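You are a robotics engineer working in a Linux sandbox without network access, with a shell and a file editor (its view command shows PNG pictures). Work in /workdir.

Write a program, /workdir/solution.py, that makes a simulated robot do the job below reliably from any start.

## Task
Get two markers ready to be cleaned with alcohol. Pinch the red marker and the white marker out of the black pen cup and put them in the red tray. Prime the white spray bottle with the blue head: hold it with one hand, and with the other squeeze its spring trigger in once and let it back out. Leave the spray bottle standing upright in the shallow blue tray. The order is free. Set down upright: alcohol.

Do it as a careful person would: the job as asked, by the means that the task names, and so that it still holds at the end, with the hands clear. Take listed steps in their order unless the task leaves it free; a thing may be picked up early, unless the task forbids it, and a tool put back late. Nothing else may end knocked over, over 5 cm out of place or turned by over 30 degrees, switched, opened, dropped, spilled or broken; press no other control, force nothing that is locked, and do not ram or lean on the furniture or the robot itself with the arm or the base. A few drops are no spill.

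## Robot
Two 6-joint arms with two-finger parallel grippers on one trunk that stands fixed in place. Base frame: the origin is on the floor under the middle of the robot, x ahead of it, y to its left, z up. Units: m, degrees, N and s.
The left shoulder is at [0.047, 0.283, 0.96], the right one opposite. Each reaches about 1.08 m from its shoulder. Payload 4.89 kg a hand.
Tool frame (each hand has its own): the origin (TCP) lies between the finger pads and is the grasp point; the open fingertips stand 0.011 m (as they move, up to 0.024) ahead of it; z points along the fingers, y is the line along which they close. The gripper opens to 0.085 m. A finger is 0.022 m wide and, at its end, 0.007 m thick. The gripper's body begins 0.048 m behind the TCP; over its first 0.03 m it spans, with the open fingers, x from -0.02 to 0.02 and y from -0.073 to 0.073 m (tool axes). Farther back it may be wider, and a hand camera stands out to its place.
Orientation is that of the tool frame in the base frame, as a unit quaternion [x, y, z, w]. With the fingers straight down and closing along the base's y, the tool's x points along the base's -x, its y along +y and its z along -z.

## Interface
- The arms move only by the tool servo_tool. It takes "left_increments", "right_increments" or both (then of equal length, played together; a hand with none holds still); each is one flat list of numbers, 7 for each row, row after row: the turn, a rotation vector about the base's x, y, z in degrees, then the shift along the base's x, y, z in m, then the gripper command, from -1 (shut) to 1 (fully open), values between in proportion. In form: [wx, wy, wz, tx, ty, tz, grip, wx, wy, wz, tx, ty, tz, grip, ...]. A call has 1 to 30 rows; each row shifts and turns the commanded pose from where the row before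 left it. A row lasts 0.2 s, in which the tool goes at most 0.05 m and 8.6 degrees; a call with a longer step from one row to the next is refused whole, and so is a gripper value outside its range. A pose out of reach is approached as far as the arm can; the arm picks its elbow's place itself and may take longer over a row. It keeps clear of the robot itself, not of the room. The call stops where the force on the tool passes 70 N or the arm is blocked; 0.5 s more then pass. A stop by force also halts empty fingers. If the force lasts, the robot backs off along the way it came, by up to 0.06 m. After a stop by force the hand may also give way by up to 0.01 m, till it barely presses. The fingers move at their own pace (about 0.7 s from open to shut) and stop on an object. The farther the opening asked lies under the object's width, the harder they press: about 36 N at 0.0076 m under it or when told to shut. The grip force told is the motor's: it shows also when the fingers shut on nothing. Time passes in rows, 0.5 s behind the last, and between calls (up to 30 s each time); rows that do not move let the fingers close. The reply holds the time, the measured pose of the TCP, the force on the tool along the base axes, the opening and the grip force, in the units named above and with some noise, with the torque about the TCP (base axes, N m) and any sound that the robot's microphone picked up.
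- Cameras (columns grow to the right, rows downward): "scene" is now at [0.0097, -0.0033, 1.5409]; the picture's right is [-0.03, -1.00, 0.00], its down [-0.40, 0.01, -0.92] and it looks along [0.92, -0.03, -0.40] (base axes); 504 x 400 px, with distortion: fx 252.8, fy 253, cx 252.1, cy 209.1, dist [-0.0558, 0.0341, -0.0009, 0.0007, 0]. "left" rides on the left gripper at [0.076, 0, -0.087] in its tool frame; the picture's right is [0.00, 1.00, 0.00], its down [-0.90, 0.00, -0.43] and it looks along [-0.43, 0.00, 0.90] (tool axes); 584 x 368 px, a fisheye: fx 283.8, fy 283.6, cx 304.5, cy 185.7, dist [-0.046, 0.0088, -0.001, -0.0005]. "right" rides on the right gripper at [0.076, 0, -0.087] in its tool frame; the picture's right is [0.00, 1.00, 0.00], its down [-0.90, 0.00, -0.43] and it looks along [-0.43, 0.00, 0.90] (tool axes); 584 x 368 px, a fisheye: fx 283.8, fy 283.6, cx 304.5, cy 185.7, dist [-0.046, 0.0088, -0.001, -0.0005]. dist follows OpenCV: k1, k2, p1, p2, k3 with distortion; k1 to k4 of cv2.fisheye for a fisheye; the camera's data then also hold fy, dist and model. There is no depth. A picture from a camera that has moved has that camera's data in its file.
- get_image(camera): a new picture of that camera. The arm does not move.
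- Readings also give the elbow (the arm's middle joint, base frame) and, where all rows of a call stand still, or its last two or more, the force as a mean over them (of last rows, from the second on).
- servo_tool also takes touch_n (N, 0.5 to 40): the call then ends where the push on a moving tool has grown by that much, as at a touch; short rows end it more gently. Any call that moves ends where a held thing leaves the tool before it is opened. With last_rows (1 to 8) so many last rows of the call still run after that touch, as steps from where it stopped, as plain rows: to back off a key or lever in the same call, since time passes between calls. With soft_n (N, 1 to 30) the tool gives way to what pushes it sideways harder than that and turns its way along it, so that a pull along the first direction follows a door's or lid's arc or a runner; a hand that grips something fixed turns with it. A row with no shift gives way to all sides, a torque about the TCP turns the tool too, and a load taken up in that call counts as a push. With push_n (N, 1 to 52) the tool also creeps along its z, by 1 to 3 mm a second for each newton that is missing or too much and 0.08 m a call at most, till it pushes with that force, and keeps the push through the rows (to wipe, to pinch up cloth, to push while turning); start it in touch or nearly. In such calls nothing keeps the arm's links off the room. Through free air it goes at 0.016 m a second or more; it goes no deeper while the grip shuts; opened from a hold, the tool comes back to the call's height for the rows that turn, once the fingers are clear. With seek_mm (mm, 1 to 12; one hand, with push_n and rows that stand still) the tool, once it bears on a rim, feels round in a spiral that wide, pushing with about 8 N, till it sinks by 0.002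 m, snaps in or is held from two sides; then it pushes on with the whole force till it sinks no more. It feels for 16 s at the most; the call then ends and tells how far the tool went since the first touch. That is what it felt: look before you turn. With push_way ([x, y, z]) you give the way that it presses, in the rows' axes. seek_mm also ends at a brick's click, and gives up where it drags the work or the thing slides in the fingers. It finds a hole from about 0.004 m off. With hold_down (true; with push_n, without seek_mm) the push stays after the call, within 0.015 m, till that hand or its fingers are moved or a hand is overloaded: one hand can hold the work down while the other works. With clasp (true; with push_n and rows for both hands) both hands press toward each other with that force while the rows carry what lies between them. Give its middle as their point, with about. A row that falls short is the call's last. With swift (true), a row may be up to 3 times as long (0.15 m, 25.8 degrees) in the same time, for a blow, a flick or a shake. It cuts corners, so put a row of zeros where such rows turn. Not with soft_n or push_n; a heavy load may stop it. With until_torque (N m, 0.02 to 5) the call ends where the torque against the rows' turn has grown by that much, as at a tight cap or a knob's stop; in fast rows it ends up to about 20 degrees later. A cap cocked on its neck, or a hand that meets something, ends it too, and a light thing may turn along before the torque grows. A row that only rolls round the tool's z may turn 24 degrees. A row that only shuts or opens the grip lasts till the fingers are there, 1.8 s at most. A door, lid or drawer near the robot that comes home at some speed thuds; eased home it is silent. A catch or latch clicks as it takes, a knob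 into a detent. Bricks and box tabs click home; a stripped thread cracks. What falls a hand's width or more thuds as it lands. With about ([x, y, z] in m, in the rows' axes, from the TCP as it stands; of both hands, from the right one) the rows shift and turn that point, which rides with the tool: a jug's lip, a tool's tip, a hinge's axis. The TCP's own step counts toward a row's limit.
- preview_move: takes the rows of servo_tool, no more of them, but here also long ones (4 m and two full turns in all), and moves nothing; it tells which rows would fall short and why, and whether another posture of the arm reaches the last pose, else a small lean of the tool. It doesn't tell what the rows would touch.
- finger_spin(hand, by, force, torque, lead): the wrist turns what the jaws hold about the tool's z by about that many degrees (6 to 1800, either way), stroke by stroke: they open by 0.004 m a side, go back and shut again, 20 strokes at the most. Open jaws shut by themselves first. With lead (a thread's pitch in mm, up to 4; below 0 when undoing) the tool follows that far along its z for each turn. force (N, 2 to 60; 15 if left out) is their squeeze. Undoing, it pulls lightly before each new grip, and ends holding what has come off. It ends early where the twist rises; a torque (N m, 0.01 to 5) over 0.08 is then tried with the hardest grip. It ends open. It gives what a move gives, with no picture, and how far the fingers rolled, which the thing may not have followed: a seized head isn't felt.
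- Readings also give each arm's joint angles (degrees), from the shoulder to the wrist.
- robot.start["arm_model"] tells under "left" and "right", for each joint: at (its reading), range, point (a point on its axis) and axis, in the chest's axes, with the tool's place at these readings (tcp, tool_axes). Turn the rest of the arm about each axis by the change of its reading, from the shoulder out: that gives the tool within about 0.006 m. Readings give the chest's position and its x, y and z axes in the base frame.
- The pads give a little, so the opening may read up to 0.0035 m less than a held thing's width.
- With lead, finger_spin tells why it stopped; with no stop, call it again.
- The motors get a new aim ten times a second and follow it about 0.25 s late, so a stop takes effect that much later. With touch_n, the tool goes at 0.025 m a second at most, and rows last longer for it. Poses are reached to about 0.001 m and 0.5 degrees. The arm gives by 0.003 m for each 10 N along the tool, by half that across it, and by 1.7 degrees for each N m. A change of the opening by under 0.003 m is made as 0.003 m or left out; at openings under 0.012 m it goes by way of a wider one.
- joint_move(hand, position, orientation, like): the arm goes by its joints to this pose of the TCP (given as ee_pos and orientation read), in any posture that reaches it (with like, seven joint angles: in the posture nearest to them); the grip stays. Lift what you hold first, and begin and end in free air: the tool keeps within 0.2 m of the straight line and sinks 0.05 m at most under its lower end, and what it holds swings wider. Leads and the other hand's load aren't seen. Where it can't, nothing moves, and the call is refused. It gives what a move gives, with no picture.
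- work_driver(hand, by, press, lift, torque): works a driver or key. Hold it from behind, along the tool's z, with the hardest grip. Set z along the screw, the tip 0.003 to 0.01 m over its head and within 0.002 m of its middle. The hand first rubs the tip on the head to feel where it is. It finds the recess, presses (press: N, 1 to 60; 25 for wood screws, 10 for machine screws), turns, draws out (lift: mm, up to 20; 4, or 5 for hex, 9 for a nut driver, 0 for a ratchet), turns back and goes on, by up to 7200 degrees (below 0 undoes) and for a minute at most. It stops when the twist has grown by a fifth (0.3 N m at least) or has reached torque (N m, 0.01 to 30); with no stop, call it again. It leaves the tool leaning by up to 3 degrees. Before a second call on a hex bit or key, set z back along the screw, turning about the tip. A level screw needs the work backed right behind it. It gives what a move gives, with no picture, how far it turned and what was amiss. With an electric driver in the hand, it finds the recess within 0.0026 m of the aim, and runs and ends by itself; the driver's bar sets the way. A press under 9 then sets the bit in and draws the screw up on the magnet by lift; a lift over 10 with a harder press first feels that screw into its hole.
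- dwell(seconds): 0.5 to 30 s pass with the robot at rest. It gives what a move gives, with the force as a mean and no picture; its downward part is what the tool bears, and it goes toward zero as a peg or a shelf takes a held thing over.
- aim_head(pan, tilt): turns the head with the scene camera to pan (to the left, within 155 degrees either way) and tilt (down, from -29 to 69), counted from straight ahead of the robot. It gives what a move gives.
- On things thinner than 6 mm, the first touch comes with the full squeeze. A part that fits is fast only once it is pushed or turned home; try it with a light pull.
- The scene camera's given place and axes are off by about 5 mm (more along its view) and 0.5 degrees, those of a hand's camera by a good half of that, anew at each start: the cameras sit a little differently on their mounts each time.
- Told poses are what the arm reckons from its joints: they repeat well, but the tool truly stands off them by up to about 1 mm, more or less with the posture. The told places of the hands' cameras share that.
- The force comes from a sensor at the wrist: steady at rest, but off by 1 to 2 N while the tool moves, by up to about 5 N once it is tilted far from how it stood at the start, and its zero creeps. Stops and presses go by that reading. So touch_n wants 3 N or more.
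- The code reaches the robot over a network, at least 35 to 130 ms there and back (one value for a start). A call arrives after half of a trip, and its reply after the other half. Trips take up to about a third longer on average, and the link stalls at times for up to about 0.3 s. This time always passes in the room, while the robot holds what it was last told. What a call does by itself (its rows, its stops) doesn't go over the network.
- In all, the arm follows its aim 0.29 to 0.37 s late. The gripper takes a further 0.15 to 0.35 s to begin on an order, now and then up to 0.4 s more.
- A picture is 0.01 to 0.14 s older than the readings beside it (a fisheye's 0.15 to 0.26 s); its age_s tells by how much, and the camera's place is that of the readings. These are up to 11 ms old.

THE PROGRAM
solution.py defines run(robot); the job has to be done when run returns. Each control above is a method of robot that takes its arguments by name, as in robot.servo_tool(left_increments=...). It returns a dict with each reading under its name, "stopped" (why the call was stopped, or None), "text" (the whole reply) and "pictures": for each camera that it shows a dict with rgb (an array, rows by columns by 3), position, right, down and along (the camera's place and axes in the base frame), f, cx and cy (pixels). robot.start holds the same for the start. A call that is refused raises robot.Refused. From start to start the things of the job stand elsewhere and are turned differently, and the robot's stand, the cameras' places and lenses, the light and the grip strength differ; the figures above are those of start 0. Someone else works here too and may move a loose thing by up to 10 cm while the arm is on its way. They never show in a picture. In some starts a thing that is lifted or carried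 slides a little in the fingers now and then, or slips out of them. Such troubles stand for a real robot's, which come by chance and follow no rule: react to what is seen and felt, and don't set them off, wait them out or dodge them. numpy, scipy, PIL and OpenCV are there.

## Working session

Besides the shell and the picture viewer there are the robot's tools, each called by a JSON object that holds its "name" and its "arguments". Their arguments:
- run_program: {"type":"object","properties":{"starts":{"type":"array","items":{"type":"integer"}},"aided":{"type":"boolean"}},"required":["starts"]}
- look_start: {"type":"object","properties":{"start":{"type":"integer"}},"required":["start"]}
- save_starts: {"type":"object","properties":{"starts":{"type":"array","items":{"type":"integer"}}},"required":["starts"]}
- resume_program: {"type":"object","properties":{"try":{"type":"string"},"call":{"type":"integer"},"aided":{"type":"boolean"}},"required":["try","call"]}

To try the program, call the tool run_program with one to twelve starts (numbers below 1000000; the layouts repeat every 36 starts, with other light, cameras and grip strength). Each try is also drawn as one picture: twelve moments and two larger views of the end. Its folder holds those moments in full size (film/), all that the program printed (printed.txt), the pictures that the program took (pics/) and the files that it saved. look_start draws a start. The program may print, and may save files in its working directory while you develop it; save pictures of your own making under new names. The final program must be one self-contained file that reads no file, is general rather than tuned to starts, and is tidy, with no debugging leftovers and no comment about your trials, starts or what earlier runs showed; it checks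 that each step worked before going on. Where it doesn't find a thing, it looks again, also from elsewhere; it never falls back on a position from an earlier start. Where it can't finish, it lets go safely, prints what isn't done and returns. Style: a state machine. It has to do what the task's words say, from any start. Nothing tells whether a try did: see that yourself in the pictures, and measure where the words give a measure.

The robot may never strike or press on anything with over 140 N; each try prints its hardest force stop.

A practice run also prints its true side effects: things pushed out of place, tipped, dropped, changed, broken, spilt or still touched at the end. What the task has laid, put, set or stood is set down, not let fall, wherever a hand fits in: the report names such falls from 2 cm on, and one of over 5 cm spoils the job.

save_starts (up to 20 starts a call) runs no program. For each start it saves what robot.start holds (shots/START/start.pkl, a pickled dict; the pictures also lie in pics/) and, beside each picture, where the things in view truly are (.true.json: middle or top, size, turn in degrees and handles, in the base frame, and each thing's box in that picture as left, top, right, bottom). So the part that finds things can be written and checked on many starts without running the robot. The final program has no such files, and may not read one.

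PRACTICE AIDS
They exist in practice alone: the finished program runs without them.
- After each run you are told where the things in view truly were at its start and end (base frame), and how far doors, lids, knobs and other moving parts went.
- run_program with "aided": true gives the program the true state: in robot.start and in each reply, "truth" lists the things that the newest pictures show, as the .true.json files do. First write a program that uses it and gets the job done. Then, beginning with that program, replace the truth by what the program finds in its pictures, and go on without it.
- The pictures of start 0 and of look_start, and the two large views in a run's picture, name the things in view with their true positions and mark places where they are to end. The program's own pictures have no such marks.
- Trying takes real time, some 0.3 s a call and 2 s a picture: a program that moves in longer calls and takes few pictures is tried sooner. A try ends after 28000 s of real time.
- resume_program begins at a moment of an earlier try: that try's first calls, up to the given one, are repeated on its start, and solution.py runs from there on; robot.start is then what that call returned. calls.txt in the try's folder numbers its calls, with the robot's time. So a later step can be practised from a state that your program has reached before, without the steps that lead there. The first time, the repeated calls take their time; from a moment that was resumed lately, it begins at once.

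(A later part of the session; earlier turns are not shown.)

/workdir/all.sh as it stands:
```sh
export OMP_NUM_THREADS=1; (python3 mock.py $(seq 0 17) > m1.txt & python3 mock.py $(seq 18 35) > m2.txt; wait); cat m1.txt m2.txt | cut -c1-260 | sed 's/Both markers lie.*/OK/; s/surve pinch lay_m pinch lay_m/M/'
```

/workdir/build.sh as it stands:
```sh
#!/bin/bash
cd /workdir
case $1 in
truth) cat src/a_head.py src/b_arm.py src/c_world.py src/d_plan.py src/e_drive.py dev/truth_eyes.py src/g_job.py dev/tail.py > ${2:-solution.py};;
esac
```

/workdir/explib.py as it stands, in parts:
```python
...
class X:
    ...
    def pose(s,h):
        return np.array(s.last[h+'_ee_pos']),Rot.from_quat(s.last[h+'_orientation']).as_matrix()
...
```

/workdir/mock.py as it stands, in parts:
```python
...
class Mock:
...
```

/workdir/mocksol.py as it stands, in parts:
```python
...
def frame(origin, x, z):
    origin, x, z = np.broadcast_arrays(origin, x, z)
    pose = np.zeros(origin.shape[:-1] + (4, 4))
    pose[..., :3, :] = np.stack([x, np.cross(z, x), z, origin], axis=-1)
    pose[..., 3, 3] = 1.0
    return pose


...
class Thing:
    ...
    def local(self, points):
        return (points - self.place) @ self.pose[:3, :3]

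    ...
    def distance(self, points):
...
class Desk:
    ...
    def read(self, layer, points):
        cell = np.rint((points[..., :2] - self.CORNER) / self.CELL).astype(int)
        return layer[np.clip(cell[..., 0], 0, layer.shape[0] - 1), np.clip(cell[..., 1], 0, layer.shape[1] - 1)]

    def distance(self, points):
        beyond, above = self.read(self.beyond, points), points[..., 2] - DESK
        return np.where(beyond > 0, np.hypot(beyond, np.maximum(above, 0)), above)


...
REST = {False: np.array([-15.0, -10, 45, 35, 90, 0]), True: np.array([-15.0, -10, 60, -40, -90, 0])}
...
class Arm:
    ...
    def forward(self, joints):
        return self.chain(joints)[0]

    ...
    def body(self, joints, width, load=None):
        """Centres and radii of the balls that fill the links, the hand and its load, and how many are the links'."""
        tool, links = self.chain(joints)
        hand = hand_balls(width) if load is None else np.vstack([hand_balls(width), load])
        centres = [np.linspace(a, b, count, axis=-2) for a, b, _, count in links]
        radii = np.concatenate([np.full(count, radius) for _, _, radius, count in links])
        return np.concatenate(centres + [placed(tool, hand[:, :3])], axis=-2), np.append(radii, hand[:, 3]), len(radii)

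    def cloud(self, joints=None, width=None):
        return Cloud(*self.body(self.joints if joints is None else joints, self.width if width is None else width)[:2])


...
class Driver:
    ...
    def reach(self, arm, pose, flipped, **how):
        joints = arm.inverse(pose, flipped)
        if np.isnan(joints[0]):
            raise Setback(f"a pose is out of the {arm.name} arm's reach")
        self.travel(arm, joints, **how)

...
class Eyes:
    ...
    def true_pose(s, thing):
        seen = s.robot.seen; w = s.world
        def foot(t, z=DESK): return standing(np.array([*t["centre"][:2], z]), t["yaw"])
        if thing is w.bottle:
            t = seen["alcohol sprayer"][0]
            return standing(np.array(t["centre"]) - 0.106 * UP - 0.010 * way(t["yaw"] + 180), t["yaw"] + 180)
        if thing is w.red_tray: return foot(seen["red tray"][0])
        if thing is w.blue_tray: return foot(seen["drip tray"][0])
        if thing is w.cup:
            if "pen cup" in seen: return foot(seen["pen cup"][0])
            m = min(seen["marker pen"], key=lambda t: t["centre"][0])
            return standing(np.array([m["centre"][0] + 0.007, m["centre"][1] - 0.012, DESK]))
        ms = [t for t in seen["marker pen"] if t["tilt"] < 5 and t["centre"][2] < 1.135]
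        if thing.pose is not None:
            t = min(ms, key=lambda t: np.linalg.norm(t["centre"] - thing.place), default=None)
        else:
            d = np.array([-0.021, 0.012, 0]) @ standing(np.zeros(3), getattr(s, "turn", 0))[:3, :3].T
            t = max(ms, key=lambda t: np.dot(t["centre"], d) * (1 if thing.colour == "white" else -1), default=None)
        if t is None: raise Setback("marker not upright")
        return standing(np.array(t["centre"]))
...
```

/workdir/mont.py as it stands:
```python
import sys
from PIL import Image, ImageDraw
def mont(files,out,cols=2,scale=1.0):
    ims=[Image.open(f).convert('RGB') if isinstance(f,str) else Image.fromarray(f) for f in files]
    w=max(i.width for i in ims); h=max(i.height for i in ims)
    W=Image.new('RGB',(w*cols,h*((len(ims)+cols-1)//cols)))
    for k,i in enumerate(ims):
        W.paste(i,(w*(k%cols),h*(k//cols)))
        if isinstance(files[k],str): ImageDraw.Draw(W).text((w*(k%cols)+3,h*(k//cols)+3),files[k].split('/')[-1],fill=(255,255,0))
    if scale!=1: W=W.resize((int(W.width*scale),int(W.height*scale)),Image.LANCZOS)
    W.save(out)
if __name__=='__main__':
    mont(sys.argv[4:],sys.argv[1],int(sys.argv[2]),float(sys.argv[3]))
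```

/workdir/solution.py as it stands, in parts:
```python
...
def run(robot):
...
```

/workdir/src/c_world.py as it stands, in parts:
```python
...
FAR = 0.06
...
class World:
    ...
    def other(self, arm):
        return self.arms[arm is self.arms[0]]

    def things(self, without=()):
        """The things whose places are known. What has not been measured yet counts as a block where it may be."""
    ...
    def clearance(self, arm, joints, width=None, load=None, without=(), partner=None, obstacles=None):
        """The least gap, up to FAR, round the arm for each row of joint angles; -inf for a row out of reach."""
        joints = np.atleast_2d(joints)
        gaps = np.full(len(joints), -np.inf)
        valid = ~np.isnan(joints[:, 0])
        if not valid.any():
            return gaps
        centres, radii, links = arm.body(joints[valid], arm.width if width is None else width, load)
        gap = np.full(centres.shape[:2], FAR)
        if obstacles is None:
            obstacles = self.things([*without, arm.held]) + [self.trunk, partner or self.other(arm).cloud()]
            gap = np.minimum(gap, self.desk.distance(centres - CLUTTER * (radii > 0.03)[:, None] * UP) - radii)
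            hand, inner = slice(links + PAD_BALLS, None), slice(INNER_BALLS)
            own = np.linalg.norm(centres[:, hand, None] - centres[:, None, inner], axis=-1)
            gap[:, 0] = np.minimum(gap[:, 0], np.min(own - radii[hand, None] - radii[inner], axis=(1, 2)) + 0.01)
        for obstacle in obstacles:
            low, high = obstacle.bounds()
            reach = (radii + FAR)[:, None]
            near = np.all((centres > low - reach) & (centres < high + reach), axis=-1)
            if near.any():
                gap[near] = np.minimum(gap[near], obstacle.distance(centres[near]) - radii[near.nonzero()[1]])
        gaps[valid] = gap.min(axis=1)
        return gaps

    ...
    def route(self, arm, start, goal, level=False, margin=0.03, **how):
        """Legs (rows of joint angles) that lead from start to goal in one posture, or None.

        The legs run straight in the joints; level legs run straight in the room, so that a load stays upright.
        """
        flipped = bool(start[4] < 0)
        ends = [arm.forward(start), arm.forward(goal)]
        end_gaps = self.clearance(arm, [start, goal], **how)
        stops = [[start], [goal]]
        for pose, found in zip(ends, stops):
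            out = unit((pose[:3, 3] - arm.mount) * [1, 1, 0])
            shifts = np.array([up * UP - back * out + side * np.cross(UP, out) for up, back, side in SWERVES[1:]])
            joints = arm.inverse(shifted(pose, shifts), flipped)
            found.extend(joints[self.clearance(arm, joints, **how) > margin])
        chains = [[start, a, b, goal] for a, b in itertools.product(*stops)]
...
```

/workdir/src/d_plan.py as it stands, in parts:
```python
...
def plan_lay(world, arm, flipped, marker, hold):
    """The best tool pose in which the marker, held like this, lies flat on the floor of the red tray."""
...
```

```bash
cd /workdir; cat > t.py <<'EOF'
import mock, numpy as np, sys, io, contextlib
S=mock.S
with contextlib.redirect_stdout(io.StringIO()): job=S.run(mock.Mock(int(sys.argv[1])))
w=job.world; tray=w.red_tray; a=w.arms[0]
for t in w.markers: print(t.name,tray.local(t.place),t.pose[:3,2])
hold=S.frame(np.array([0.035,0,0.035]),np.array([-0.5,0,0.866]),np.array([-0.866,0,-0.5]))
oc=w.clearance
def cl(arm,j,*a,**k):
    g=oc(arm,j,*a,**k)
    P=np.linalg.inv(tray.pose)@arm.forward(j)@hold
    for i in range(min(len(g),40)): print(P[i,:3,3].round(3),P[i,:3,2].round(2),g[i].round(4),[ (t.name,oc(arm,j[i],*a,obstacles=[t]).round(4)) for t in (tray,w.markers[0])])
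    return g
w.clearance=cl
print(S.plan_lay(w,a,False,w.markers[1],hold))
EOF
python3 t.py 7 2>&1 | head -60
```

```text
white marker [-5.39671943e-05  2.19658873e-02  1.79139129e-02] [-8.66025404e-01  5.00000000e-01 -2.22044605e-16]
red marker [ 0.21234421 -0.19379096  0.079     ] [0. 0. 1.]
[-0.    -0.022  0.024] [-1.  0. -0.] -0.0073 [('red tray', array([0.0097])), ('white marker', array([0.0175]))]
[-0.    -0.033  0.024] [-1.  0. -0.] -0.0038 [('red tray', array([0.0042])), ('white marker', array([0.0261]))]
[-0.    -0.028  0.024] [-1.  0. -0.] -0.0089 [('red tray', array([0.0063])), ('white marker', array([0.0225]))]
[-0.     0.022  0.024] [-1.  0. -0.] -0.008 [('red tray', array([0.0097])), ('white marker', array([-0.008]))]
[-0.     0.011  0.024] [-1.  0. -0.] -0.0064 [('red tray', array([0.0185])), ('white marker', array([-0.0064]))]
[-0.     0.016  0.024] [-1.  0. -0.] -0.0059 [('red tray', array([0.0139])), ('white marker', array([-0.0059]))]
[-0.     0.005  0.024] [-1.  0. -0.] -0.0097 [('red tray', array([0.02])), ('white marker', array([-0.0097]))]
[-0.    -0.017  0.024] [-1.  0. -0.] -0.0082 [('red tray', array([0.0139])), ('white marker', array([0.012]))]
[-0.    -0.006  0.024] [-1.  0. -0.] -0.0082 [('red tray', array([0.02])), ('white marker', array([0.001]))]
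[-0.     0.027  0.024] [-1.  0. -0.] -0.0066 [('red tray', array([0.0063])), ('white marker', array([-0.0058]))]
[-0.    -0.011  0.024] [-1.  0. -0.] -0.0078 [('red tray', array([0.0185])), ('white marker', array([0.0065]))]
[-0.    -0.     0.024] [-1.  0. -0.] -0.0075 [('red tray', array([0.02])), ('white marker', array([-0.0045]))]
[-0.     0.033  0.024] [-1.  0. -0.] -0.0086 [('red tray', array([0.0042])), ('white marker', array([-0.0064]))]
[ 0.    -0.033  0.024] [ 1. -0. -0.] -0.0112 [('red tray', array([0.0042])), ('white marker', array([0.0261]))]
[ 0.    -0.027  0.024] [ 1. -0. -0.] -0.0121 [('red tray', array([0.0063])), ('white marker', array([0.0225]))]
[ 0.    -0.022  0.024] [ 1. -0. -0.] -0.0101 [('red tray', array([0.0097])), ('white marker', array([0.0175]))]
[ 0.    -0.016  0.024] [ 1. -0. -0.] -0.0091 [('red tray', array([0.0139])), ('white marker', array([0.012]))]
[ 0.    -0.011  0.024] [ 1. -0. -0.] -0.0085 [('red tray', array([0.0185])), ('white marker', array([0.0065]))]
[ 0.    -0.005  0.024] [ 1. -0. -0.] -0.0083 [('red tray', array([0.02])), ('white marker', array([0.001]))]
[0.    0.    0.024] [ 1. -0. -0.] -0.0092 [('red tray', array([0.02])), ('white marker', array([-0.0045]))]
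[0.    0.006 0.024] [ 1. -0. -0.] -0.0109 [('red tray', array([0.02])), ('white marker', array([-0.0097]))]
[-0.001 -0.005  0.024] [-0.98  0.21 -0.  ] -0.0079 [('red tray', array([0.0184])), ('white marker', array([-0.0069]))]
[-0.001 -0.005  0.024] [ 0.98 -0.21 -0.  ] -0.0115 [('red tray', array([0.0123])), ('white marker', array([0.0003]))]
[ 0.002 -0.011  0.024] [-0.98 -0.21 -0.  ] -0.0062 [('red tray', array([0.0084])), ('white marker', array([0.0053]))]
[0.003 0.016 0.024] [-0.98  0.21 -0.  ] -0.008 [('red tray', array([0.0055])), ('white marker', array([-0.008]))]
[ 0.001 -0.005  0.024] [-0.98 -0.21 -0.  ] -0.0069 [('red tray', array([0.0123])), ('white marker', array([0.0003]))]
[-0.002 -0.011  0.024] [ 0.98 -0.21 -0.  ] -0.0116 [('red tray', array([0.0084])), ('white marker', array([0.0053]))]
[-0.002 -0.011  0.024] [-0.98  0.21 -0.  ] -0.0068 [('red tray', array([0.0175])), ('white marker', array([-0.0023]))]
[-0.    -0.     0.024] [-0.98  0.21 -0.  ] -0.0097 [('red tray', array([0.0167])), ('white marker', array([-0.0097]))]
[-0.003 -0.016  0.024] [-0.98  0.21 -0.  ] -0.0079 [('red tray', array([0.0165])), ('white marker', array([0.0027]))]
[0.001 0.005 0.024] [-0.98  0.21 -0.  ] -0.0076 [('red tray', array([0.0123])), ('white marker', array([-0.0076]))]
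[0.002 0.011 0.024] [-0.98  0.21 -0.  ] -0.0079 [('red tray', array([0.0084])), ('white marker', array([-0.0079]))]
[ 0.003 -0.016  0.024] [-0.98 -0.21 -0.  ] -0.0084 [('red tray', array([0.0055])), ('white marker', array([0.0105]))]
[0.002 0.011 0.024] [ 0.98 -0.21 -0.  ] -0.0107 [('red tray', array([0.0175])), ('white marker', array([-0.0079]))]
[0.001 0.005 0.024] [ 0.98 -0.21 -0.  ] -0.0126 [('red tray', array([0.0184])), ('white marker', array([-0.0076]))]
[-0.003 -0.016  0.024] [ 0.98 -0.21 -0.  ] -0.0125 [('red tray', array([0.0055])), ('white marker', array([0.0105]))]
[-0.002  0.011  0.024] [-0.98 -0.21 -0.  ] -0.0086 [('red tray', array([0.0175])), ('white marker', array([-0.0079]))]
[-0.003  0.016  0.024] [-0.98 -0.21 -0.  ] -0.0092 [('red tray', array([0.0165])), ('white marker', array([-0.0092]))]
[-0.    -0.     0.024] [-0.98 -0.21 -0.  ] -0.0087 [('red tray', array([0.0167])), ('white marker', array([-0.0043]))]
[-0.001  0.005  0.024] [-0.98 -0.21 -0.  ] -0.0081 [('red tray', array([0.0184])), ('white marker', array([-0.0076]))]
None
```

```bash
cd /workdir; python3 - <<'EOF'
p='/workdir/src/c_world.py'; s=open(p).read()
s=s.replace('''        """The least gap, up to FAR, round the arm for each row of joint angles; -inf for a row out of reach."""''','''        """The least gap, up to FAR, round the arm for each row of joint angles; -inf for a row out of reach.

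        Unless partner tells where the other arm is, it counts as parked if its hand is empty.
        """''')
s=s.replace('''            obstacles = self.things([*without, arm.held]) + [self.trunk, partner or self.other(arm).cloud()]
''','''            other = self.other(arm)
            partner = partner or other.cloud(None if other.held else REST[other.flipped])
            obstacles = self.things([*without, arm.held]) + [self.trunk, partner]
''')
s=s.replace('''        flipped = bool(start[4] < 0)
        ends''','''        flipped, how = bool(start[4] < 0), dict(how, partner=self.other(arm).cloud())
        ends''')
open(p,'w').write(s)
EOF
./build.sh truth mocksol.py; bash all.sh
```

```text
0 3s robot 228s M take_ prime stand check ['OK
1 3s robot 233s M take_ prime stand check ['OK
2 5s robot 270s M take_ regri take_ prime stand check ['OK
3 6s robot 260s M take_ prime stand regri take_ stand check ['OK
4 7s robot 266s M take_ regri take_ prime stand check ['OK
5 8s robot 317s M take_ regri take_ prime stand regri take_ stand check ['OK
6 9s robot 295s M take_ regri take_ prime stand regri take_ stand check ['OK
7 2s robot 77s surve pinch lay_m pinch recov ['PINCH_MARKER: there is no way to pinch a marker']
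8 2s robot 72s surve pinch lay_m pinch recov ['PINCH_MARKER: there is no way to pinch a marker']
9 7s robot 277s M take_ prime stand regri take_ stand check ['OK
10 3s robot 75s surve pinch lay_m pinch recov ['PINCH_MARKER: there is no way to pinch a marker']
11 3s robot 69s surve pinch lay_m pinch recov ['PINCH_MARKER: there is no way to pinch a marker']
12 7s robot 184s M take_ regri recov ['REGRIP_BOTTLE: there is no way to carry the bottle']
13 7s robot 294s M take_ regri take_ regri take_ prime stand check ['OK
14 2s robot 68s surve pinch lay_m pinch recov ['PINCH_MARKER: there is no way to pinch a marker']
15 3s robot 219s M take_ prime stand check ['OK
16 6s robot 261s M take_ prime stand regri take_ stand check ['OK
17 3s robot 220s M take_ prime stand check ['OK
18 9s robot 295s M take_ prime stand regri take_ stand check ['OK
19 2s robot 75s surve pinch lay_m pinch recov ['PINCH_MARKER: there is no way to pinch a marker']
20 5s robot 256s M take_ regri take_ prime stand check ['OK
21 2s robot 79s surve pinch lay_m pinch recov ['PINCH_MARKER: there is no way to pinch a marker']
22 5s robot 253s M take_ regri take_ prime stand check ['OK
23 5s robot 254s M take_ regri take_ prime stand check ['OK
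24 4s robot 221s M take_ prime stand check ['OK
25 6s robot 244s M take_ regri take_ prime stand check ['OK
26 2s robot 64s surve pinch lay_m pinch recov ['PINCH_MARKER: there is no way to pinch a marker']
27 7s robot 251s M take_ regri take_ prime stand check ['OK
28 5s robot 256s M take_ regri take_ prime stand check ['OK
29 9s robot 261s M take_ prime stand regri take_ stand check ['OK
30 5s robot 253s M take_ regri take_ prime stand check ['OK
31 3s robot 218s M take_ prime stand check ['OK
32 3s robot 213s M take_ prime stand check ['OK
33 5s robot 252s M take_ regri take_ prime stand check ['OK
34 6s robot 254s M take_ prime stand regri take_ stand check ['OK
35 6s robot 249s M take_ regri take_ prime stand check ['OK
```

```bash
cd /workdir; cat > t.py <<'EOF'
import mock, numpy as np, sys, io, contextlib
S=mock.S
with contextlib.redirect_stdout(io.StringIO()): job=S.run(mock.Mock(int(sys.argv[1])))
w=job.world; tray=w.red_tray; a=w.arms[0]
for t in w.markers: print(t.name,t.place,t.pose[:3,2])
hold=S.frame(np.array([0.035,0,0.035]),np.array([-0.5,0,0.866]),np.array([-0.866,0,-0.5]))
oc=w.clearance
def cl(arm,j,*a,**k):
    g=oc(arm,j,*a,**k)
    P=np.linalg.inv(tray.pose)@arm.forward(j)@hold
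    for i in range(min(len(g),3)):
        print(P[i,:3,3].round(3),P[i,:3,2].round(2),g[i].round(4),j[i].round(),[ (t.name,oc(arm,j[i],*a,obstacles=[t]).round(4)) for t in w.things()+[w.trunk]])
        c,r,l=arm.body(j[i],*a); d=w.desk.distance(c)-r; print(d.argmin(),d.min(),c[d.argmin()])
    return g
w.clearance=cl
print(S.plan_lay(w,a,False,w.markers[1],hold))
EOF
python3 t.py 7 2>&1 | head -60
```

```text
white marker [0.69793621 0.42305    1.06791391] [-8.66025404e-01  5.00000000e-01 -2.22044605e-16]
red marker [0.774 0.13  1.129] [0. 0. 1.]
[-0.    -0.022  0.024] [-1.  0. -0.] -0.0073 [-22.  -2. 110. 127.  67. 132.] [('spray bottle', array([0.06])), ('pen cup', array([-0.0073])), ('red tray', array([0.0097])), ('blue tray', array([0.06])), ('white marker', array([0.0175])), ('red marker', array([0.06])), ('figures', array([0.06])), ('trunk', array([0.06]))]
30 0.011297078944811249 [0.64606808 0.42012468 1.06529708]
[-0.    -0.033  0.024] [-1.  0. -0.] -0.0038 [-22.  -3. 111. 128.  67. 132.] [('spray bottle', array([0.06])), ('pen cup', array([-0.0038])), ('red tray', array([0.0042])), ('blue tray', array([0.06])), ('white marker', array([0.0261])), ('red marker', array([0.06])), ('figures', array([0.06])), ('trunk', array([0.06]))]
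30 0.011297054522191766 [0.64056804 0.41059841 1.06529705]
[-0.    -0.028  0.024] [-1.  0. -0.] -0.0089 [-22.  -2. 110. 128.  67. 132.] [('spray bottle', array([0.06])), ('pen cup', array([-0.0089])), ('red tray', array([0.0063])), ('blue tray', array([0.06])), ('white marker', array([0.0225])), ('red marker', array([0.06])), ('figures', array([0.06])), ('trunk', array([0.06]))]
30 0.011297066834282225 [0.64331806 0.41536154 1.06529707]
None
```

```bash
cd /workdir; python3 - <<'EOF'
p='/workdir/mock.py'; s=open(p).read()
s=s.replace("        s.T=T\n","""        s.T=T
        if not any(t['name']=='pen cup' for t in T):
            m=min((t for t in T if t['name']=='marker pen'),key=lambda t:t['centre'][0]); T.append(dict(name='pen cup',centre=[m['centre'][0]+0.007,m['centre'][1]-0.012,1.097],yaw=0,tilt=0))
""")
open(p,'w').write(s)
p='/workdir/dev/truth_eyes.py'; s=open(p).read()
s=s.replace('''            m = min(seen["marker pen"]''','''            if thing.pose is not None: return thing.pose
            m = min(seen["marker pen"]''')
open(p,'w').write(s)
EOF
./build.sh truth mocksol.py; bash all.sh; ./build.sh truth
```

```text
0 3s robot 228s M take_ prime stand check ['OK
1 3s robot 233s M take_ prime stand check ['OK
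2 5s robot 270s M take_ regri take_ prime stand check ['OK
3 6s robot 260s M take_ prime stand regri take_ stand check ['OK
4 2s robot 149s M take_ recov ['TAKE_BOTTLE: there is no way to grip the bottle']
5 7s robot 315s M take_ regri take_ prime stand regri take_ stand check ['OK
6 9s robot 295s M take_ regri take_ prime stand regri take_ stand check ['OK
7 7s robot 292s M take_ regri take_ prime stand check ['OK
8 8s robot 257s M take_ regri take_ prime stand check ['OK
9 7s robot 277s M take_ prime stand regri take_ stand check ['OK
10 6s robot 261s M take_ regri take_ prime stand check ['OK
11 2s robot 136s M take_ recov ['TAKE_BOTTLE: there is no way to grip the bottle']
12 8s robot 184s M take_ regri recov ['REGRIP_BOTTLE: there is no way to carry the bottle']
13 8s robot 293s M take_ regri take_ regri take_ prime stand check ['OK
14 3s robot 219s M take_ prime stand check ['OK
15 3s robot 219s M take_ prime stand check ['OK
16 6s robot 261s M take_ prime stand regri take_ stand check ['OK
17 3s robot 220s M take_ prime stand check ['OK
18 7s robot 271s M take_ prime stand regri take_ stand check ['OK
19 5s robot 255s M take_ regri take_ prime stand check ['OK
20 5s robot 256s M take_ regri take_ prime stand check ['OK
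21 5s robot 260s M take_ regri take_ prime stand check ['OK
22 5s robot 253s M take_ regri take_ prime stand check ['OK
23 5s robot 254s M take_ regri take_ prime stand check ['OK
24 4s robot 218s M take_ prime stand check ['OK
25 6s robot 244s M take_ regri take_ prime stand check ['OK
26 10s robot 293s M take_ regri take_ prime stand regri take_ stand check ['OK
27 6s robot 272s M take_ regri take_ prime stand check ['OK
28 5s robot 256s M take_ regri take_ prime stand check ['OK
29 7s robot 270s M take_ prime stand regri take_ stand check ['OK
30 5s robot 253s M take_ regri take_ prime stand check ['OK
31 3s robot 218s M take_ prime stand check ['OK
32 3s robot 213s M take_ prime stand check ['OK
33 5s robot 252s M take_ regri take_ prime stand check ['OK
34 6s robot 256s M take_ prime stand regri take_ stand check ['OK
35 6s robot 249s M take_ regri take_ prime stand check ['OK
```

{"name": "run_program", "arguments": {"starts": [0,1,2,3], "aided": true}}

```text
start 0: the program crashed; ended at 11 s after 7 calls; force stops 0; side effects: none; picture: runs/007_start0/film.png
truly, at the start (base frame, m): alcohol sprayer middle [0.686, 0.008, 1.156], turned 61.0 degrees; alcohol sprayer trigger middle [0.672, -0.018, 1.217], turned to -0.0 degrees (shut 0.0, open 20.0); drip tray top [0.688, -0.376, 1.054], turned -63.0 degrees; marker pen middle [0.824, 0.13, 1.129], turned 0.0 degrees; red tray middle [0.914, 0.451, 1.067], turned 163.0 degrees; marker pen middle [0.803, 0.142, 1.129], turned 0.0 degrees; wet resin figure middle [0.661, -0.322, 1.08], turned 117.0 degrees
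truly, at the end (base frame, m): alcohol sprayer middle [0.686, 0.008, 1.156], turned 61.0 degrees; alcohol sprayer trigger middle [0.672, -0.018, 1.217], turned to -0.0 degrees (shut 0.0, open 20.0); drip tray top [0.688, -0.376, 1.054], turned -63.0 degrees; marker pen middle [0.824, 0.13, 1.129], turned 0.0 degrees; red tray middle [0.914, 0.451, 1.067], turned 163.0 degrees; marker pen middle [0.803, 0.142, 1.129], turned 0.0 degrees
truly, parts that move: alcohol sprayer trigger turns from 0 (shut) to 20 (open) degrees: -0 at the start, -0 to -0 on the way, -0 at the end
== survey
  [1] servo_tool t=2.9 rows=[('l', 11)] L[0.3369, 0.3558, 1.4577] 0.085/0.0 R[0.3742, -0.1024, 1.2757] 0.085/0.0 
        alcohol s [0.686, 0.008, 1.156] y61.0 t0  | marker pe [0.824, 0.13, 1.129] y0.0 t0  | red tray [0.914, 0.451, 1.067] y163.0 t0  | marker pe [0.803, 0.142, 1.129] y0.0 t0  | wet resin [0.661, -0.322, 1.08] y117.0 t0 
  [2] servo_tool t=6.3 rows=[('r', 14)] L[0.3371, 0.3557, 1.4576] 0.085/0.0 R[0.3372, -0.3548, 1.4582] 0.085/0.1 
  [3] aim_head t=7.7 rows=[] L[0.3371, 0.3557, 1.4576] 0.085/0.0 R[0.3373, -0.3547, 1.4581] 0.085/0.0 
  [4] get_image scene
  [5] aim_head t=9.4 rows=[] L[0.3371, 0.3557, 1.4576] 0.085/0.1 R[0.3373, -0.3547, 1.4581] 0.085/0.1 
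  [6] get_image scene
  [7] aim_head t=10.8 rows=[] L[0.3371, 0.3557, 1.4576] 0.085/0.0 R[0.3373, -0.3547, 1.4581] 0.085/0.1 
   cpu 0.1
Traceback (most recent call last):
  File "solution.py", line 1290, in run
    job.run()
    ~~~~~~~^^
  File "solution.py", line 1040, in run
    state = getattr(self, state.name.lower())()
  File "solution.py", line 1286, in g
    try: return f()
                ~^^
  File "solution.py", line 1084, in survey
    self.eyes.survey(pictures)
    ~~~~~~~~~~~~~~~~^^^^^^^^^^
  File "solution.py", line 987, in survey
    for thing in (w.bottle, w.cup, w.red_tray, w.blue_tray): thing.pose = s.true_pose(thing)
                                                                          ~~~~~~~~~~~^^^^^^^
  File "solution.py", line 971, in true_pose
    if thing is w.blue_tray: return foot(seen["drip tray"][0])
                                         ~~~~^^^^^^^^^^^^^
KeyError: 'drip tray'

start 1: the program ran to its end; ended at 259 s after 118 calls; force stops 0; side effects: none; picture: runs/007_start1/film.png
truly, at the start (base frame, m): alcohol sprayer middle [0.926, -0.051, 1.156], turned 44.0 degrees; alcohol sprayer trigger middle [0.905, -0.072, 1.217], turned to -0.0 degrees (shut 0.0, open 20.0); drip tray top [0.695, -0.234, 1.054], turned 47.0 degrees; marker pen middle [0.824, 0.08, 1.129], turned 0.0 degrees; red tray middle [0.855, 0.287, 1.067], turned 155.0 degrees; marker pen middle [0.803, 0.092, 1.129], turned 0.0 degrees; wet resin figure middle [0.654, -0.278, 1.08], turned -133.0 degrees; drip tray middle [0.695, -0.234, 1.062], turned 47.0 degrees; wet resin figure middle [0.722, -0.205, 1.08], turned -133.0 degrees
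truly, at the end (base frame, m): alcohol sprayer middle [0.681, -0.237, 1.16], turned -35.0 degrees; alcohol sprayer trigger middle [0.657, -0.22, 1.221], turned to -0.0 degrees (shut 0.0, open 20.0); drip tray top [0.695, -0.234, 1.054], turned 47.0 degrees; marker pen middle [0.847, 0.268, 1.061], turned 67.0 degrees; red tray middle [0.855, 0.287, 1.067], turned 155.0 degrees; marker pen middle [0.863, 0.302, 1.061], turned -116.0 degrees
truly, parts that move: alcohol sprayer trigger turns from 0 (shut) to 20 (open) degrees: -0 at the start, -0 to 20 on the way, -0 at the end
ne 20.0
  [100] servo_tool t=217.3 rows=[('l', 7)] L[0.8696, -0.0718, 1.2211] 0.0852/0.1 R[0.8745, -0.0755, 1.1518] 0.0499/26.0 
        alcohol s [0.874, -0.075, 1.181] y45.0 t2 
  [101] get_image left
  [102] servo_tool t=221.0 rows=[('l', 14)] L[0.7981, -0.0039, 1.2215] 0.0852/0.0 R[0.8744, -0.0755, 1.1518] 0.0499/26.6 
  [103] servo_tool t=226.2 rows=[('l', 22)] L[0.5471, 0.4123, 1.5302] 0.0852/0.1 R[0.8745, -0.0755, 1.1517] 0.0499/26.4 
   cpu 0.5
== choose
   cpu 0.0
== stand_bottle
  [104] servo_tool t=233.3 rows=[('r', 26)] L[0.5472, 0.4122, 1.5302] 0.0852/0.1 R[0.6831, -0.2381, 1.2363] 0.0499/25.8 
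        alcohol s [0.683, -0.238, 1.265] y-36.0 t2 
  [105] servo_tool t=235.3 rows=[('r', 6)] L[0.5472, 0.4122, 1.5303] 0.0852/0.1 R[0.6826, -0.2383, 1.2057] 0.0499/26.1 
        alcohol s [0.682, -0.238, 1.234] y-35.0 t2 
  [106] get_image right
  [107] aim_head t=236.7 rows=[] L[0.5472, 0.4122, 1.5303] 0.0852/0.0 R[0.6826, -0.2383, 1.2056] 0.0499/25.5 
  [108] get_image scene
  [109] servo_tool t=239.5 rows=[('r', 10)] L[0.5472, 0.4122, 1.5303] 0.0852/0.2 R[0.6839, -0.2383, 1.1432] 0.0499/26.4 
        alcohol s [0.683, -0.238, 1.172] y-35.0 t2 
  [110] servo_tool t=241.9 rows=[('r', 12)] L[0.5471, 0.4122, 1.5303] 0.0852/0.1 R[0.6834, -0.2383, 1.1325] 0.0499/26.2 stopped in row 9 (right hand): the force on the tool changed by as much as was asked; the commanded pose now lies on the row's line, as far along as the tool got
        alcohol s [0.683, -0.238, 1.161] y-35.0 t2 
  [111] servo_tool t=243.7 rows=[('r', 5)] L[0.5472, 0.4122, 1.5303] 0.0852/0.0 R[0.6834, -0.2383, 1.1328] 0.0499/25.8 
        alcohol s [0.683, -0.238, 1.162] y-35.0 t2 
  [112] servo_tool t=246.2 rows=[('r', 7)] L[0.5471, 0.4122, 1.5303] 0.0852/0.1 R[0.6834, -0.2383, 1.1327] 0.0852/0.1 
        alcohol s [0.681, -0.237, 1.16] y-35.0 t0 
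  [113] servo_tool t=249.6 rows=[('r', 13)] L[0.5471, 0.4122, 1.5303] 0.0852/0.1 R[0.6105, -0.1862, 1.1391] 0.0852/0.0 
  [114] get_image right
   cpu 1.2
== choose
   cpu 0.0
== check
  [115] servo_tool t=254.3 rows=[('r', 19)] L[0.5471, 0.4121, 1.5303] 0.0852/0.1 R[0.365, -0.2944, 1.5304] 0.0852/0.0 
  [116] servo_tool t=257.3 rows=[('r', 11)] L[0.5471, 0.4122, 1.5303] 0.0852/0.0 R[0.5473, -0.412, 1.5301] 0.0852/0.0 
  [117] aim_head t=258.4 rows=[] L[0.5471, 0.4122, 1.5303] 0.0852/0.0 R[0.5472, -0.4119, 1.5301] 0.0852/0.0 
  [118] get_image scene
Both markers lie in the red tray, and the primed spray bottle stands in the blue tray.
   cpu 0.1

start 2: the program ran to its end; ended at 260 s after 120 calls; force stops 0; side effects: solvent is still touched; picture: runs/007_start2/film.png
truly, at the start (base frame, m): alcohol sprayer middle [0.904, 0.023, 1.156], turned 115.0 degrees; alcohol sprayer trigger middle [0.917, -0.004, 1.217], turned to -0.0 degrees (shut 0.0, open 20.0); drip tray top [0.717, -0.282, 1.054], turned 128.0 degrees; marker pen middle [0.824, 0.18, 1.129], turned 0.0 degrees; red tray middle [0.634, 0.419, 1.067], turned -145.0 degrees; marker pen middle [0.803, 0.192, 1.129], turned 0.0 degrees; wet resin figure middle [0.693, -0.25, 1.08], turned -52.0 degrees; drip tray middle [0.717, -0.282, 1.062], turned 128.0 degrees; pen cup middle [0.81, 0.18, 1.097], turned 0.0 degrees
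truly, at the end (base frame, m): alcohol sprayer middle [0.867, -0.097, 1.159], turned -134.0 degrees; alcohol sprayer trigger middle [0.897, -0.082, 1.218], turned to -0.0 degrees (shut 0.0, open 20.0); drip tray top [0.717, -0.282, 1.054], turned 128.0 degrees; marker pen middle [0.621, 0.436, 1.061], turned -19.0 degrees; red tray middle [0.634, 0.419, 1.067], turned -145.0 degrees; marker pen middle [0.647, 0.395, 1.061], turned 126.0 degrees; wet resin figure middle [0.693, -0.25, 1.08], turned -52.0 degrees; drip tray middle [0.717, -0.282, 1.062], turned 128.0 degrees; pen cup middle [0.81, 0.18, 1.097], turned 0.0 degrees; wet resin figure middle [0.754, -0.329, 1.08], turned -52.0 degrees; tape roll middle [1.0, 0.15, 1.062], turned 0.0 degrees; marker pen middle [1.05, 0.175, 1.057], turned 0.0 degrees
truly, parts that move: alcohol sprayer trigger turns from 0 (shut) to 20 (open) degrees: -0 at the start, -0 to -0 on the way, -0 at the end
.0851/0.1 
  [97] get_image right
  [98] servo_tool t=214.7 rows=[('r', 7)] L[0.3372, 0.3561, 1.4577] 0.0231/0.1 R[0.8569, -0.6318, 1.1271] 0.05/39.1 
  [99] servo_tool t=216.7 rows=[('r', 6)] L[0.3372, 0.3561, 1.4577] 0.0231/0.1 R[0.8569, -0.6317, 1.1471] 0.05/39.5 
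        alcohol s [0.867, -0.65, 1.156] y120.0 t0 
   cpu 0.9
== choose
   cpu 0.0
== prime_bottle
  [100] servo_tool t=219.6 rows=[('l', 7)] L[0.337, 0.3562, 1.4577] 0.0851/0.0 R[0.8569, -0.6316, 1.1471] 0.05/38.9 
  [101] servo_tool t=223.8 rows=[('l', 17)] L[0.4367, 0.2525, 1.4878] 0.0851/0.0 R[0.8569, -0.6314, 1.1471] 0.05/39.1 
  [102] joint_move t=225.7 rows=[] L[0.5647, 0.3427, 1.6199] 0.0851/0.1 R[0.8569, -0.6315, 1.1471] 0.05/38.8 
  [103] servo_tool t=229.2 rows=[('l', 14)] L[0.5473, 0.4113, 1.5303] 0.0851/0.0 R[0.8569, -0.6316, 1.1471] 0.05/38.9 
  [104] servo_tool t=236.0 rows=[('r', 28)] L[0.5473, 0.4115, 1.5303] 0.0851/0.0 R[0.8444, -0.1052, 1.2227] 0.05/39.1 
        alcohol s [0.859, -0.09, 1.225] y-135.0 t1 
  [105] servo_tool t=238.3 rows=[('r', 8)] L[0.5472, 0.4113, 1.5304] 0.0851/0.0 R[0.8444, -0.1061, 1.1533] 0.05/39.2 
        alcohol s [0.859, -0.091, 1.156] y-135.0 t0 
  [106] servo_tool t=243.5 rows=[('l', 22)] L[0.7827, -0.0197, 1.223] 0.0851/0.0 R[0.8443, -0.1061, 1.1532] 0.05/39.2 
  [107] get_image left
  [108] get_image right
  [109] aim_head t=245.3 rows=[] L[0.7825, -0.0197, 1.223] 0.0851/0.1 R[0.8443, -0.106, 1.1532] 0.05/38.8 
  [110] get_image scene
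  [111] servo_tool t=247.1 rows=[('l', 5)] L[0.7832, -0.021, 1.2232] 0.0851/0.0 R[0.8443, -0.106, 1.1532] 0.05/38.6 
  [112] servo_tool t=250.7 rows=[('l', 14)] L[0.848, -0.0879, 1.2251] 0.0861/2.4 R[0.8486, -0.1098, 1.1539] 0.0504/39.2 
        alcohol s [0.864, -0.095, 1.157] y-134.0 t3 
  [113] get_image left
  [114] servo_tool t=253.0 rows=[('l', 7)] L[0.8467, -0.0881, 1.2248] 0.0403/0.4 R[0.8514, -0.1108, 1.1532] 0.0528/39.2 stopped in row 2 (left hand): the held thing left the tool; the commanded pose is now the measured one
        alcohol s [0.867, -0.097, 1.159] y-134.0 t11 
  [115] get_image left
  [116] servo_tool t=255.8 rows=[('l', 7)] L[0.8472, -0.0877, 1.2253] 0.0851/0.0 R[0.8513, -0.1106, 1.1533] 0.0525/39.0 
  [117] get_image left
  [118] servo_tool t=259.5 rows=[('l', 14)] L[0.7779, -0.0157, 1.2244] 0.0851/0.0 R[0.8514, -0.1106, 1.1533] 0.0525/39.3 
   cpu 0.6
PRIME_BOTTLE: the trigger did not go in: the fingers shut at 0.040 m
== recover
  [119] get_image left
  [120] get_image scene
   cpu 0.0

start 3: the program crashed; ended at 11 s after 7 calls; force stops 0; side effects: none; picture: runs/007_start3/film.png
truly, at the start (base frame, m): alcohol sprayer middle [0.88, -0.111, 1.156], turned 176.0 degrees; alcohol sprayer trigger middle [0.91, -0.113, 1.217], turned to -0.0 degrees (shut 0.0, open 20.0); drip tray top [0.812, -0.486, 1.054], turned 149.0 degrees; marker pen middle [0.824, 0.13, 1.129], turned 0.0 degrees; red tray middle [0.62, 0.381, 1.067], turned -136.0 degrees; marker pen middle [0.803, 0.142, 1.129], turned 0.0 degrees; pen cup middle [0.81, 0.13, 1.097], turned 0.0 degrees
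truly, at the end (base frame, m): alcohol sprayer middle [0.88, -0.111, 1.156], turned 176.0 degrees; alcohol sprayer trigger middle [0.91, -0.113, 1.217], turned to -0.0 degrees (shut 0.0, open 20.0); drip tray top [0.812, -0.486, 1.054], turned 149.0 degrees; marker pen middle [0.824, 0.13, 1.129], turned 0.0 degrees; red tray middle [0.62, 0.381, 1.067], turned -136.0 degrees; marker pen middle [0.803, 0.142, 1.129], turned 0.0 degrees
truly, parts that move: alcohol sprayer trigger turns from 0 (shut) to 20 (open) degrees: -0 at the start, -0 to -0 on the way, -0 at the end
== survey
  [1] servo_tool t=3.2 rows=[('l', 12)] L[0.337, 0.3549, 1.4576] 0.0853/0.1 R[0.3523, -0.1621, 1.2761] 0.0853/0.0 
        alcohol s [0.88, -0.111, 1.156] y176.0 t0  | marker pe [0.824, 0.13, 1.129] y0.0 t0  | red tray [0.62, 0.381, 1.067] y-136.0 t0  | marker pe [0.803, 0.142, 1.129] y0.0 t0 
  [2] servo_tool t=6.4 rows=[('r', 12)] L[0.3372, 0.3548, 1.4576] 0.0853/0.0 R[0.3369, -0.3551, 1.4573] 0.0853/0.1 
  [3] aim_head t=7.8 rows=[] L[0.3372, 0.3549, 1.4576] 0.0853/0.0 R[0.337, -0.355, 1.4572] 0.0853/0.0 
  [4] get_image scene
  [5] aim_head t=9.7 rows=[] L[0.3372, 0.3549, 1.4576] 0.0853/0.0 R[0.337, -0.355, 1.4572] 0.0853/0.0 
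  [6] get_image scene
  [7] aim_head t=11.2 rows=[] L[0.3372, 0.3549, 1.4576] 0.0853/0.1 R[0.337, -0.355, 1.4572] 0.0853/0.0 
   cpu 0.1
Traceback (most recent call last):
  File "solution.py", line 1290, in run
    job.run()
    ~~~~~~~^^
  File "solution.py", line 1040, in run
    state = getattr(self, state.name.lower())()
  File "solution.py", line 1286, in g
    try: return f()
                ~^^
  File "solution.py", line 1084, in survey
    self.eyes.survey(pictures)
    ~~~~~~~~~~~~~~~~^^^^^^^^^^
  File "solution.py", line 987, in survey
    for thing in (w.bottle, w.cup, w.red_tray, w.blue_tray): thing.pose = s.true_pose(thing)
                                                                          ~~~~~~~~~~~^^^^^^^
  File "solution.py", line 971, in true_pose
    if thing is w.blue_tray: return foot(seen["drip tray"][0])
                                         ~~~~^^^^^^^^^^^^^
KeyError: 'drip tray'
```

```bash
cd /workdir; grep -n -A60 '== take_bottle' runs/007_start2/printed.txt | cut -c1-190 | sed -n 1,75p; grep -B1 -A8 'changed by' runs/007_start2/printed.txt | cut -c1-160 | head -24; python3 mont.py v/a.png 3 1.0 runs/007_start2/pics/{097_right,107_left,108_right,110_scene,113_left,115_left}.png
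```

```text
100:== take_bottle
101-  [63] servo_tool t=126.0 rows=[('l', 18)] L[0.3372, 0.3552, 1.4574] 0.0231/0.0 R[0.3371, -0.3549, 1.4578] 0.0851/0.1 
102-  [64] servo_tool t=130.2 rows=[('r', 17)] L[0.3374, 0.3552, 1.4574] 0.0231/0.1 R[0.6668, -0.2818, 1.2035] 0.0851/0.1 
103-        wet resin [0.754, -0.329, 1.08] y-52.0 t0 
104-  [65] get_image right
105-  [66] servo_tool t=134.8 rows=[('r', 18)] L[0.3376, 0.3552, 1.4574] 0.0231/0.1 R[0.7425, -0.3758, 1.1774] 0.0851/0.1 
106-  [67] get_image right
107-  [68] servo_tool t=139.5 rows=[('r', 19)] L[0.3376, 0.3552, 1.4574] 0.0231/0.1 R[0.3369, -0.3561, 1.4575] 0.0851/0.1 
108-  [69] servo_tool t=144.7 rows=[('l', 22)] L[0.8187, 0.0784, 1.3467] 0.0231/0.1 R[0.3368, -0.356, 1.4575] 0.0851/0.1 
109-  [70] get_image left
110-  [71] servo_tool t=148.0 rows=[('l', 12)] L[0.7661, -0.0041, 1.2702] 0.0231/0.0 R[0.3369, -0.3561, 1.4574] 0.0851/0.1 
111-  [72] get_image left
112-  [73] servo_tool t=154.0 rows=[('l', 23)] L[0.3374, 0.3561, 1.4576] 0.0231/0.2 R[0.3369, -0.3559, 1.4575] 0.0851/0.1 
113-  [74] servo_tool t=158.3 rows=[('r', 17)] L[0.3374, 0.3561, 1.4576] 0.0231/0.1 R[0.4371, -0.2524, 1.4878] 0.0851/0.2 
114-  [75] joint_move t=160.2 rows=[] L[0.3374, 0.356, 1.4576] 0.0231/0.0 R[0.5648, -0.3425, 1.6195] 0.0851/0.0 
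115-  [76] servo_tool t=165.8 rows=[('r', 24)] L[0.3372, 0.3562, 1.4577] 0.0231/0.1 R[0.8114, -0.0089, 1.1332] 0.0851/0.1 
116-  [77] get_image right
117-  [78] servo_tool t=169.3 rows=[('r', 13)] L[0.3372, 0.3561, 1.4577] 0.0231/0.0 R[0.8918, 0.0288, 1.1278] 0.0851/0.1 
118-  [79] get_image right
119-  [80] servo_tool t=171.9 rows=[('r', 7)] L[0.3372, 0.3561, 1.4577] 0.0231/0.0 R[0.8917, 0.0287, 1.1279] 0.0661/39.4 
120-        alcohol s [0.904, 0.024, 1.156] y116.0 t0 
121-  [81] servo_tool t=173.8 rows=[('r', 6)] L[0.3373, 0.3561, 1.4576] 0.0231/0.1 R[0.8921, 0.0286, 1.1471] 0.0661/39.9 
122-        alcohol s [0.904, 0.024, 1.175] y116.0 t0 
123-   cpu 1.1
124-== choose
125-   cpu 0.0
126-== regrip_bottle
127-  [82] servo_tool t=181.4 rows=[('r', 29)] L[0.3374, 0.3559, 1.4577] 0.0231/0.0 R[0.8843, -0.5297, 1.2166] 0.0661/38.9 
128-        alcohol s [0.896, -0.533, 1.242] y120.0 t1 
129-  [83] servo_tool t=184.3 rows=[('r', 11)] L[0.3374, 0.356, 1.4577] 0.0231/0.0 R[0.8529, -0.6435, 1.1471] 0.0661/38.9 
130-        alcohol s [0.865, -0.647, 1.173] y120.0 t1  | water bot [1.26, -0.81, 1.156] y0.0 t0 
131-  [84] servo_tool t=186.1 rows=[('r', 5)] L[0.3373, 0.356, 1.4577] 0.0231/0.1 R[0.8534, -0.6434, 1.1395] 0.0661/38.4 
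132-        alcohol s [0.865, -0.647, 1.165] y120.0 t1 
133-  [85] servo_tool t=188.2 rows=[('r', 12)] L[0.3372, 0.3561, 1.4577] 0.0231/0.1 R[0.8529, -0.644, 1.1305] 0.0661/39.3 stopped in row 8 (right hand): the force on the tool changed by as m
134-        alcohol s [0.865, -0.648, 1.156] y120.0 t0 
135-  [86] servo_tool t=190.0 rows=[('r', 5)] L[0.3373, 0.356, 1.4577] 0.0231/0.1 R[0.8531, -0.6441, 1.1309] 0.0661/39.0 
136-        alcohol s [0.865, -0.648, 1.156] y120.0 t1 
137-  [87] servo_tool t=192.5 rows=[('r', 7)] L[0.3372, 0.3561, 1.4577] 0.0231/0.1 R[0.8531, -0.6441, 1.1309] 0.0851/0.0 
138-        alcohol s [0.866, -0.647, 1.156] y120.0 t0 
139-  [88] servo_tool t=195.8 rows=[('r', 13)] L[0.3372, 0.3561, 1.4577] 0.0231/0.0 R[0.7748, -0.689, 1.1376] 0.0851/0.0 
140-   cpu 1.1
141-== choose
142-   cpu 0.0
143:== take_bottle
144-  [89] servo_tool t=198.4 rows=[('r', 9)] L[0.3373, 0.3561, 1.4577] 0.0231/0.1 R[0.7271, -0.6763, 1.2702] 0.0851/0.1 
145-  [90] get_image right
146-  [91] servo_tool t=202.6 rows=[('r', 16)] L[0.3372, 0.3561, 1.4577] 0.0231/0.0 R[0.7409, -0.6599, 1.3006] 0.0851/0.1 
147-  [92] servo_tool t=204.9 rows=[('r', 8)] L[0.3371, 0.3562, 1.4577] 0.0231/0.0 R[0.7629, -0.5426, 1.2706] 0.0851/0.1 
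148-  [93] get_image right
149-  [94] servo_tool t=208.2 rows=[('r', 9)] L[0.3371, 0.3561, 1.4577] 0.0231/0.0 R[0.8119, -0.5534, 1.1325] 0.0851/0.0 
150-  [95] get_image right
151-  [96] servo_tool t=211.7 rows=[('r', 13)] L[0.3372, 0.3561, 1.4577] 0.0231/0.0 R[0.857, -0.6317, 1.1263] 0.0851/0.1 
152-  [97] get_image right
153-  [98] servo_tool t=214.7 rows=[('r', 7)] L[0.3372, 0.3561, 1.4577] 0.0231/0.1 R[0.8569, -0.6318, 1.1271] 0.05/39.1 
154-  [99] servo_tool t=216.7 rows=[('r', 6)] L[0.3372, 0.3561, 1.4577] 0.0231/0.1 R[0.8569, -0.6317, 1.1471] 0.05/39.5 
155-        alcohol s [0.867, -0.65, 1.156] y120.0 t0 
156-   cpu 0.9
157-== choose
158-   cpu 0.0
159-== prime_bottle
160-  [100] servo_tool t=219.6 rows=[('l', 7)] L[0.337, 0.3562, 1.4577] 0.0851/0.0 R[0.8569, -0.6316, 1.1471] 0.05/38.9 
161-  [101] servo_tool t=223.8 rows=[('l', 17)] L[0.4367, 0.2525, 1.4878] 0.0851/0.0 R[0.8569, -0.6314, 1.1471] 0.05/39.1 
162-  [102] joint_move t=225.7 rows=[] L[0.5647, 0.3427, 1.6199] 0.0851/0.1 R[0.8569, -0.6315, 1.1471] 0.05/38.8 
163-  [103] servo_tool t=229.2 rows=[('l', 14)] L[0.5473, 0.4113, 1.5303] 0.0851/0.0 R[0.8569, -0.6316, 1.1471] 0.05/38.9 
164-  [104] servo_tool t=236.0 rows=[('r', 28)] L[0.5473, 0.4115, 1.5303] 0.0851/0.0 R[0.8444, -0.1052, 1.2227] 0.05/39.1 
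165-        alcohol s [0.859, -0.09, 1.225] y-135.0 t1 
166-  [105] servo_tool t=238.3 rows=[('r', 8)] L[0.5472, 0.4113, 1.5304] 0.0851/0.0 R[0.8444, -0.1061, 1.1533] 0.05/39.2 
167-        alcohol s [0.859, -0.091, 1.156] y-135.0 t0 
168-  [106] servo_tool t=243.5 rows=[('l', 22)] L[0.7827, -0.0197, 1.223] 0.0851/0.0 R[0.8443, -0.1061, 1.1532] 0.05/39.2 
169-  [107] get_image left
170-  [108] get_image right
171-  [109] aim_head t=245.3 rows=[] L[0.7825, -0.0197, 1.223] 0.0851/0.1 R[0.8443, -0.106, 1.1532] 0.05/38.8 
172-  [110] get_image scene
173-  [111] servo_tool t=247.1 rows=[('l', 5)] L[0.7832, -0.021, 1.2232] 0.0851/0.0 R[0.8443, -0.106, 1.1532] 0.05/38.6 
174-  [112] servo_tool t=250.7 rows=[('l', 14)] L[0.848, -0.0879, 1.2251] 0.0861/2.4 R[0.8486, -0.1098, 1.1539] 0.0504/39.2 
        marker pe [0.644, 0.399, 1.076] y112.0 t83 
  [32] servo_tool t=64.2 rows=[('l', 11)] L[0.6855, 0.4284, 1.0838] 0.0136/39.9 R[0.3372, -0.3549, 1.4577] 0.0851/0.1 stopped in row 7 (left hand): the force on
        marker pe [0.644, 0.399, 1.068] y113.0 t84 
  [33] servo_tool t=65.9 rows=[('l', 5)] L[0.6853, 0.4284, 1.0849] 0.0136/40.0 R[0.3371, -0.355, 1.4577] 0.0851/0.0 
        marker pe [0.644, 0.399, 1.069] y113.0 t84 
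  [34] servo_tool t=68.5 rows=[('l', 7)] L[0.6853, 0.4284, 1.0849] 0.0231/0.0 R[0.3371, -0.355, 1.4577] 0.0851/0.0 
        marker pe [0.647, 0.395, 1.061] y126.0 t89 
  [35] servo_tool t=70.8 rows=[('l', 8)] L[0.6863, 0.4285, 1.1362] 0.0231/0.0 R[0.3371, -0.3549, 1.4578] 0.0851/0.0 
  [36] get_image left
   cpu 0.2
--
        marker pe [0.62, 0.436, 1.08] y-44.0 t90 
  [58] servo_tool t=114.9 rows=[('l', 11)] L[0.6603, 0.4642, 1.0797] 0.014/40.2 R[0.337, -0.355, 1.4578] 0.0851/0.2 stopped in row 10 (left hand): the force on 
        marker pe [0.62, 0.436, 1.066] y-75.0 t90  | marker pe [0.647, 0.395, 1.06] y126.0 t89 
  [59] servo_tool t=116.7 rows=[('l', 5)] L[0.6605, 0.4644, 1.0803] 0.014/40.0 R[0.3371, -0.355, 1.4577] 0.0851/0.1 
        marker pe [0.62, 0.436, 1.067] y-74.0 t90 
  [60] servo_tool t=119.2 rows=[('l', 7)] L[0.6605, 0.4644, 1.0803] 0.0231/0.0 R[0.3371, -0.3549, 1.4577] 0.0851/0.1 
        marker pe [0.621, 0.436, 1.061] y-19.0 t89 
  [61] servo_tool t=121.5 rows=[('l', 8)] L[0.6604, 0.4644, 1.1356] 0.0231/0.2 R[0.3371, -0.3549, 1.4578] 0.0851/0.1 
  [62] get_image left
   cpu 0.2
--
        alcohol s [0.865, -0.647, 1.165] y120.0 t1 
  [85] servo_tool t=188.2 rows=[('r', 12)] L[0.3372, 0.3561, 1.4577] 0.0231/0.1 R[0.8529, -0.644, 1.1305] 0.0661/39.3 stopped in row 8 (right hand): the force oTraceback (most recent call last):
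  File "/workdir/mont.py", line 13, in <module>
    mont(sys.argv[4:],sys.argv[1],int(sys.argv[2]),float(sys.argv[3]))
    ~~~~^^^^^^^^^^^^^^^^^^^^^^^^^^^^^^^^^^^^^^^^^^^^^^^^^^^^^^^^^^^^^^
  File "/workdir/mont.py", line 4, in mont
    ims=[Image.open(f).convert('RGB') if isinstance(f,str) else Image.fromarray(f) for f in files]
         ~~~~~~~~~~^^^
    fp = builtins.open(filename, "rb")
FileNotFoundError: [Errno 2] No such file or directory: 'runs/007_start2/pics/107_left.png'
```

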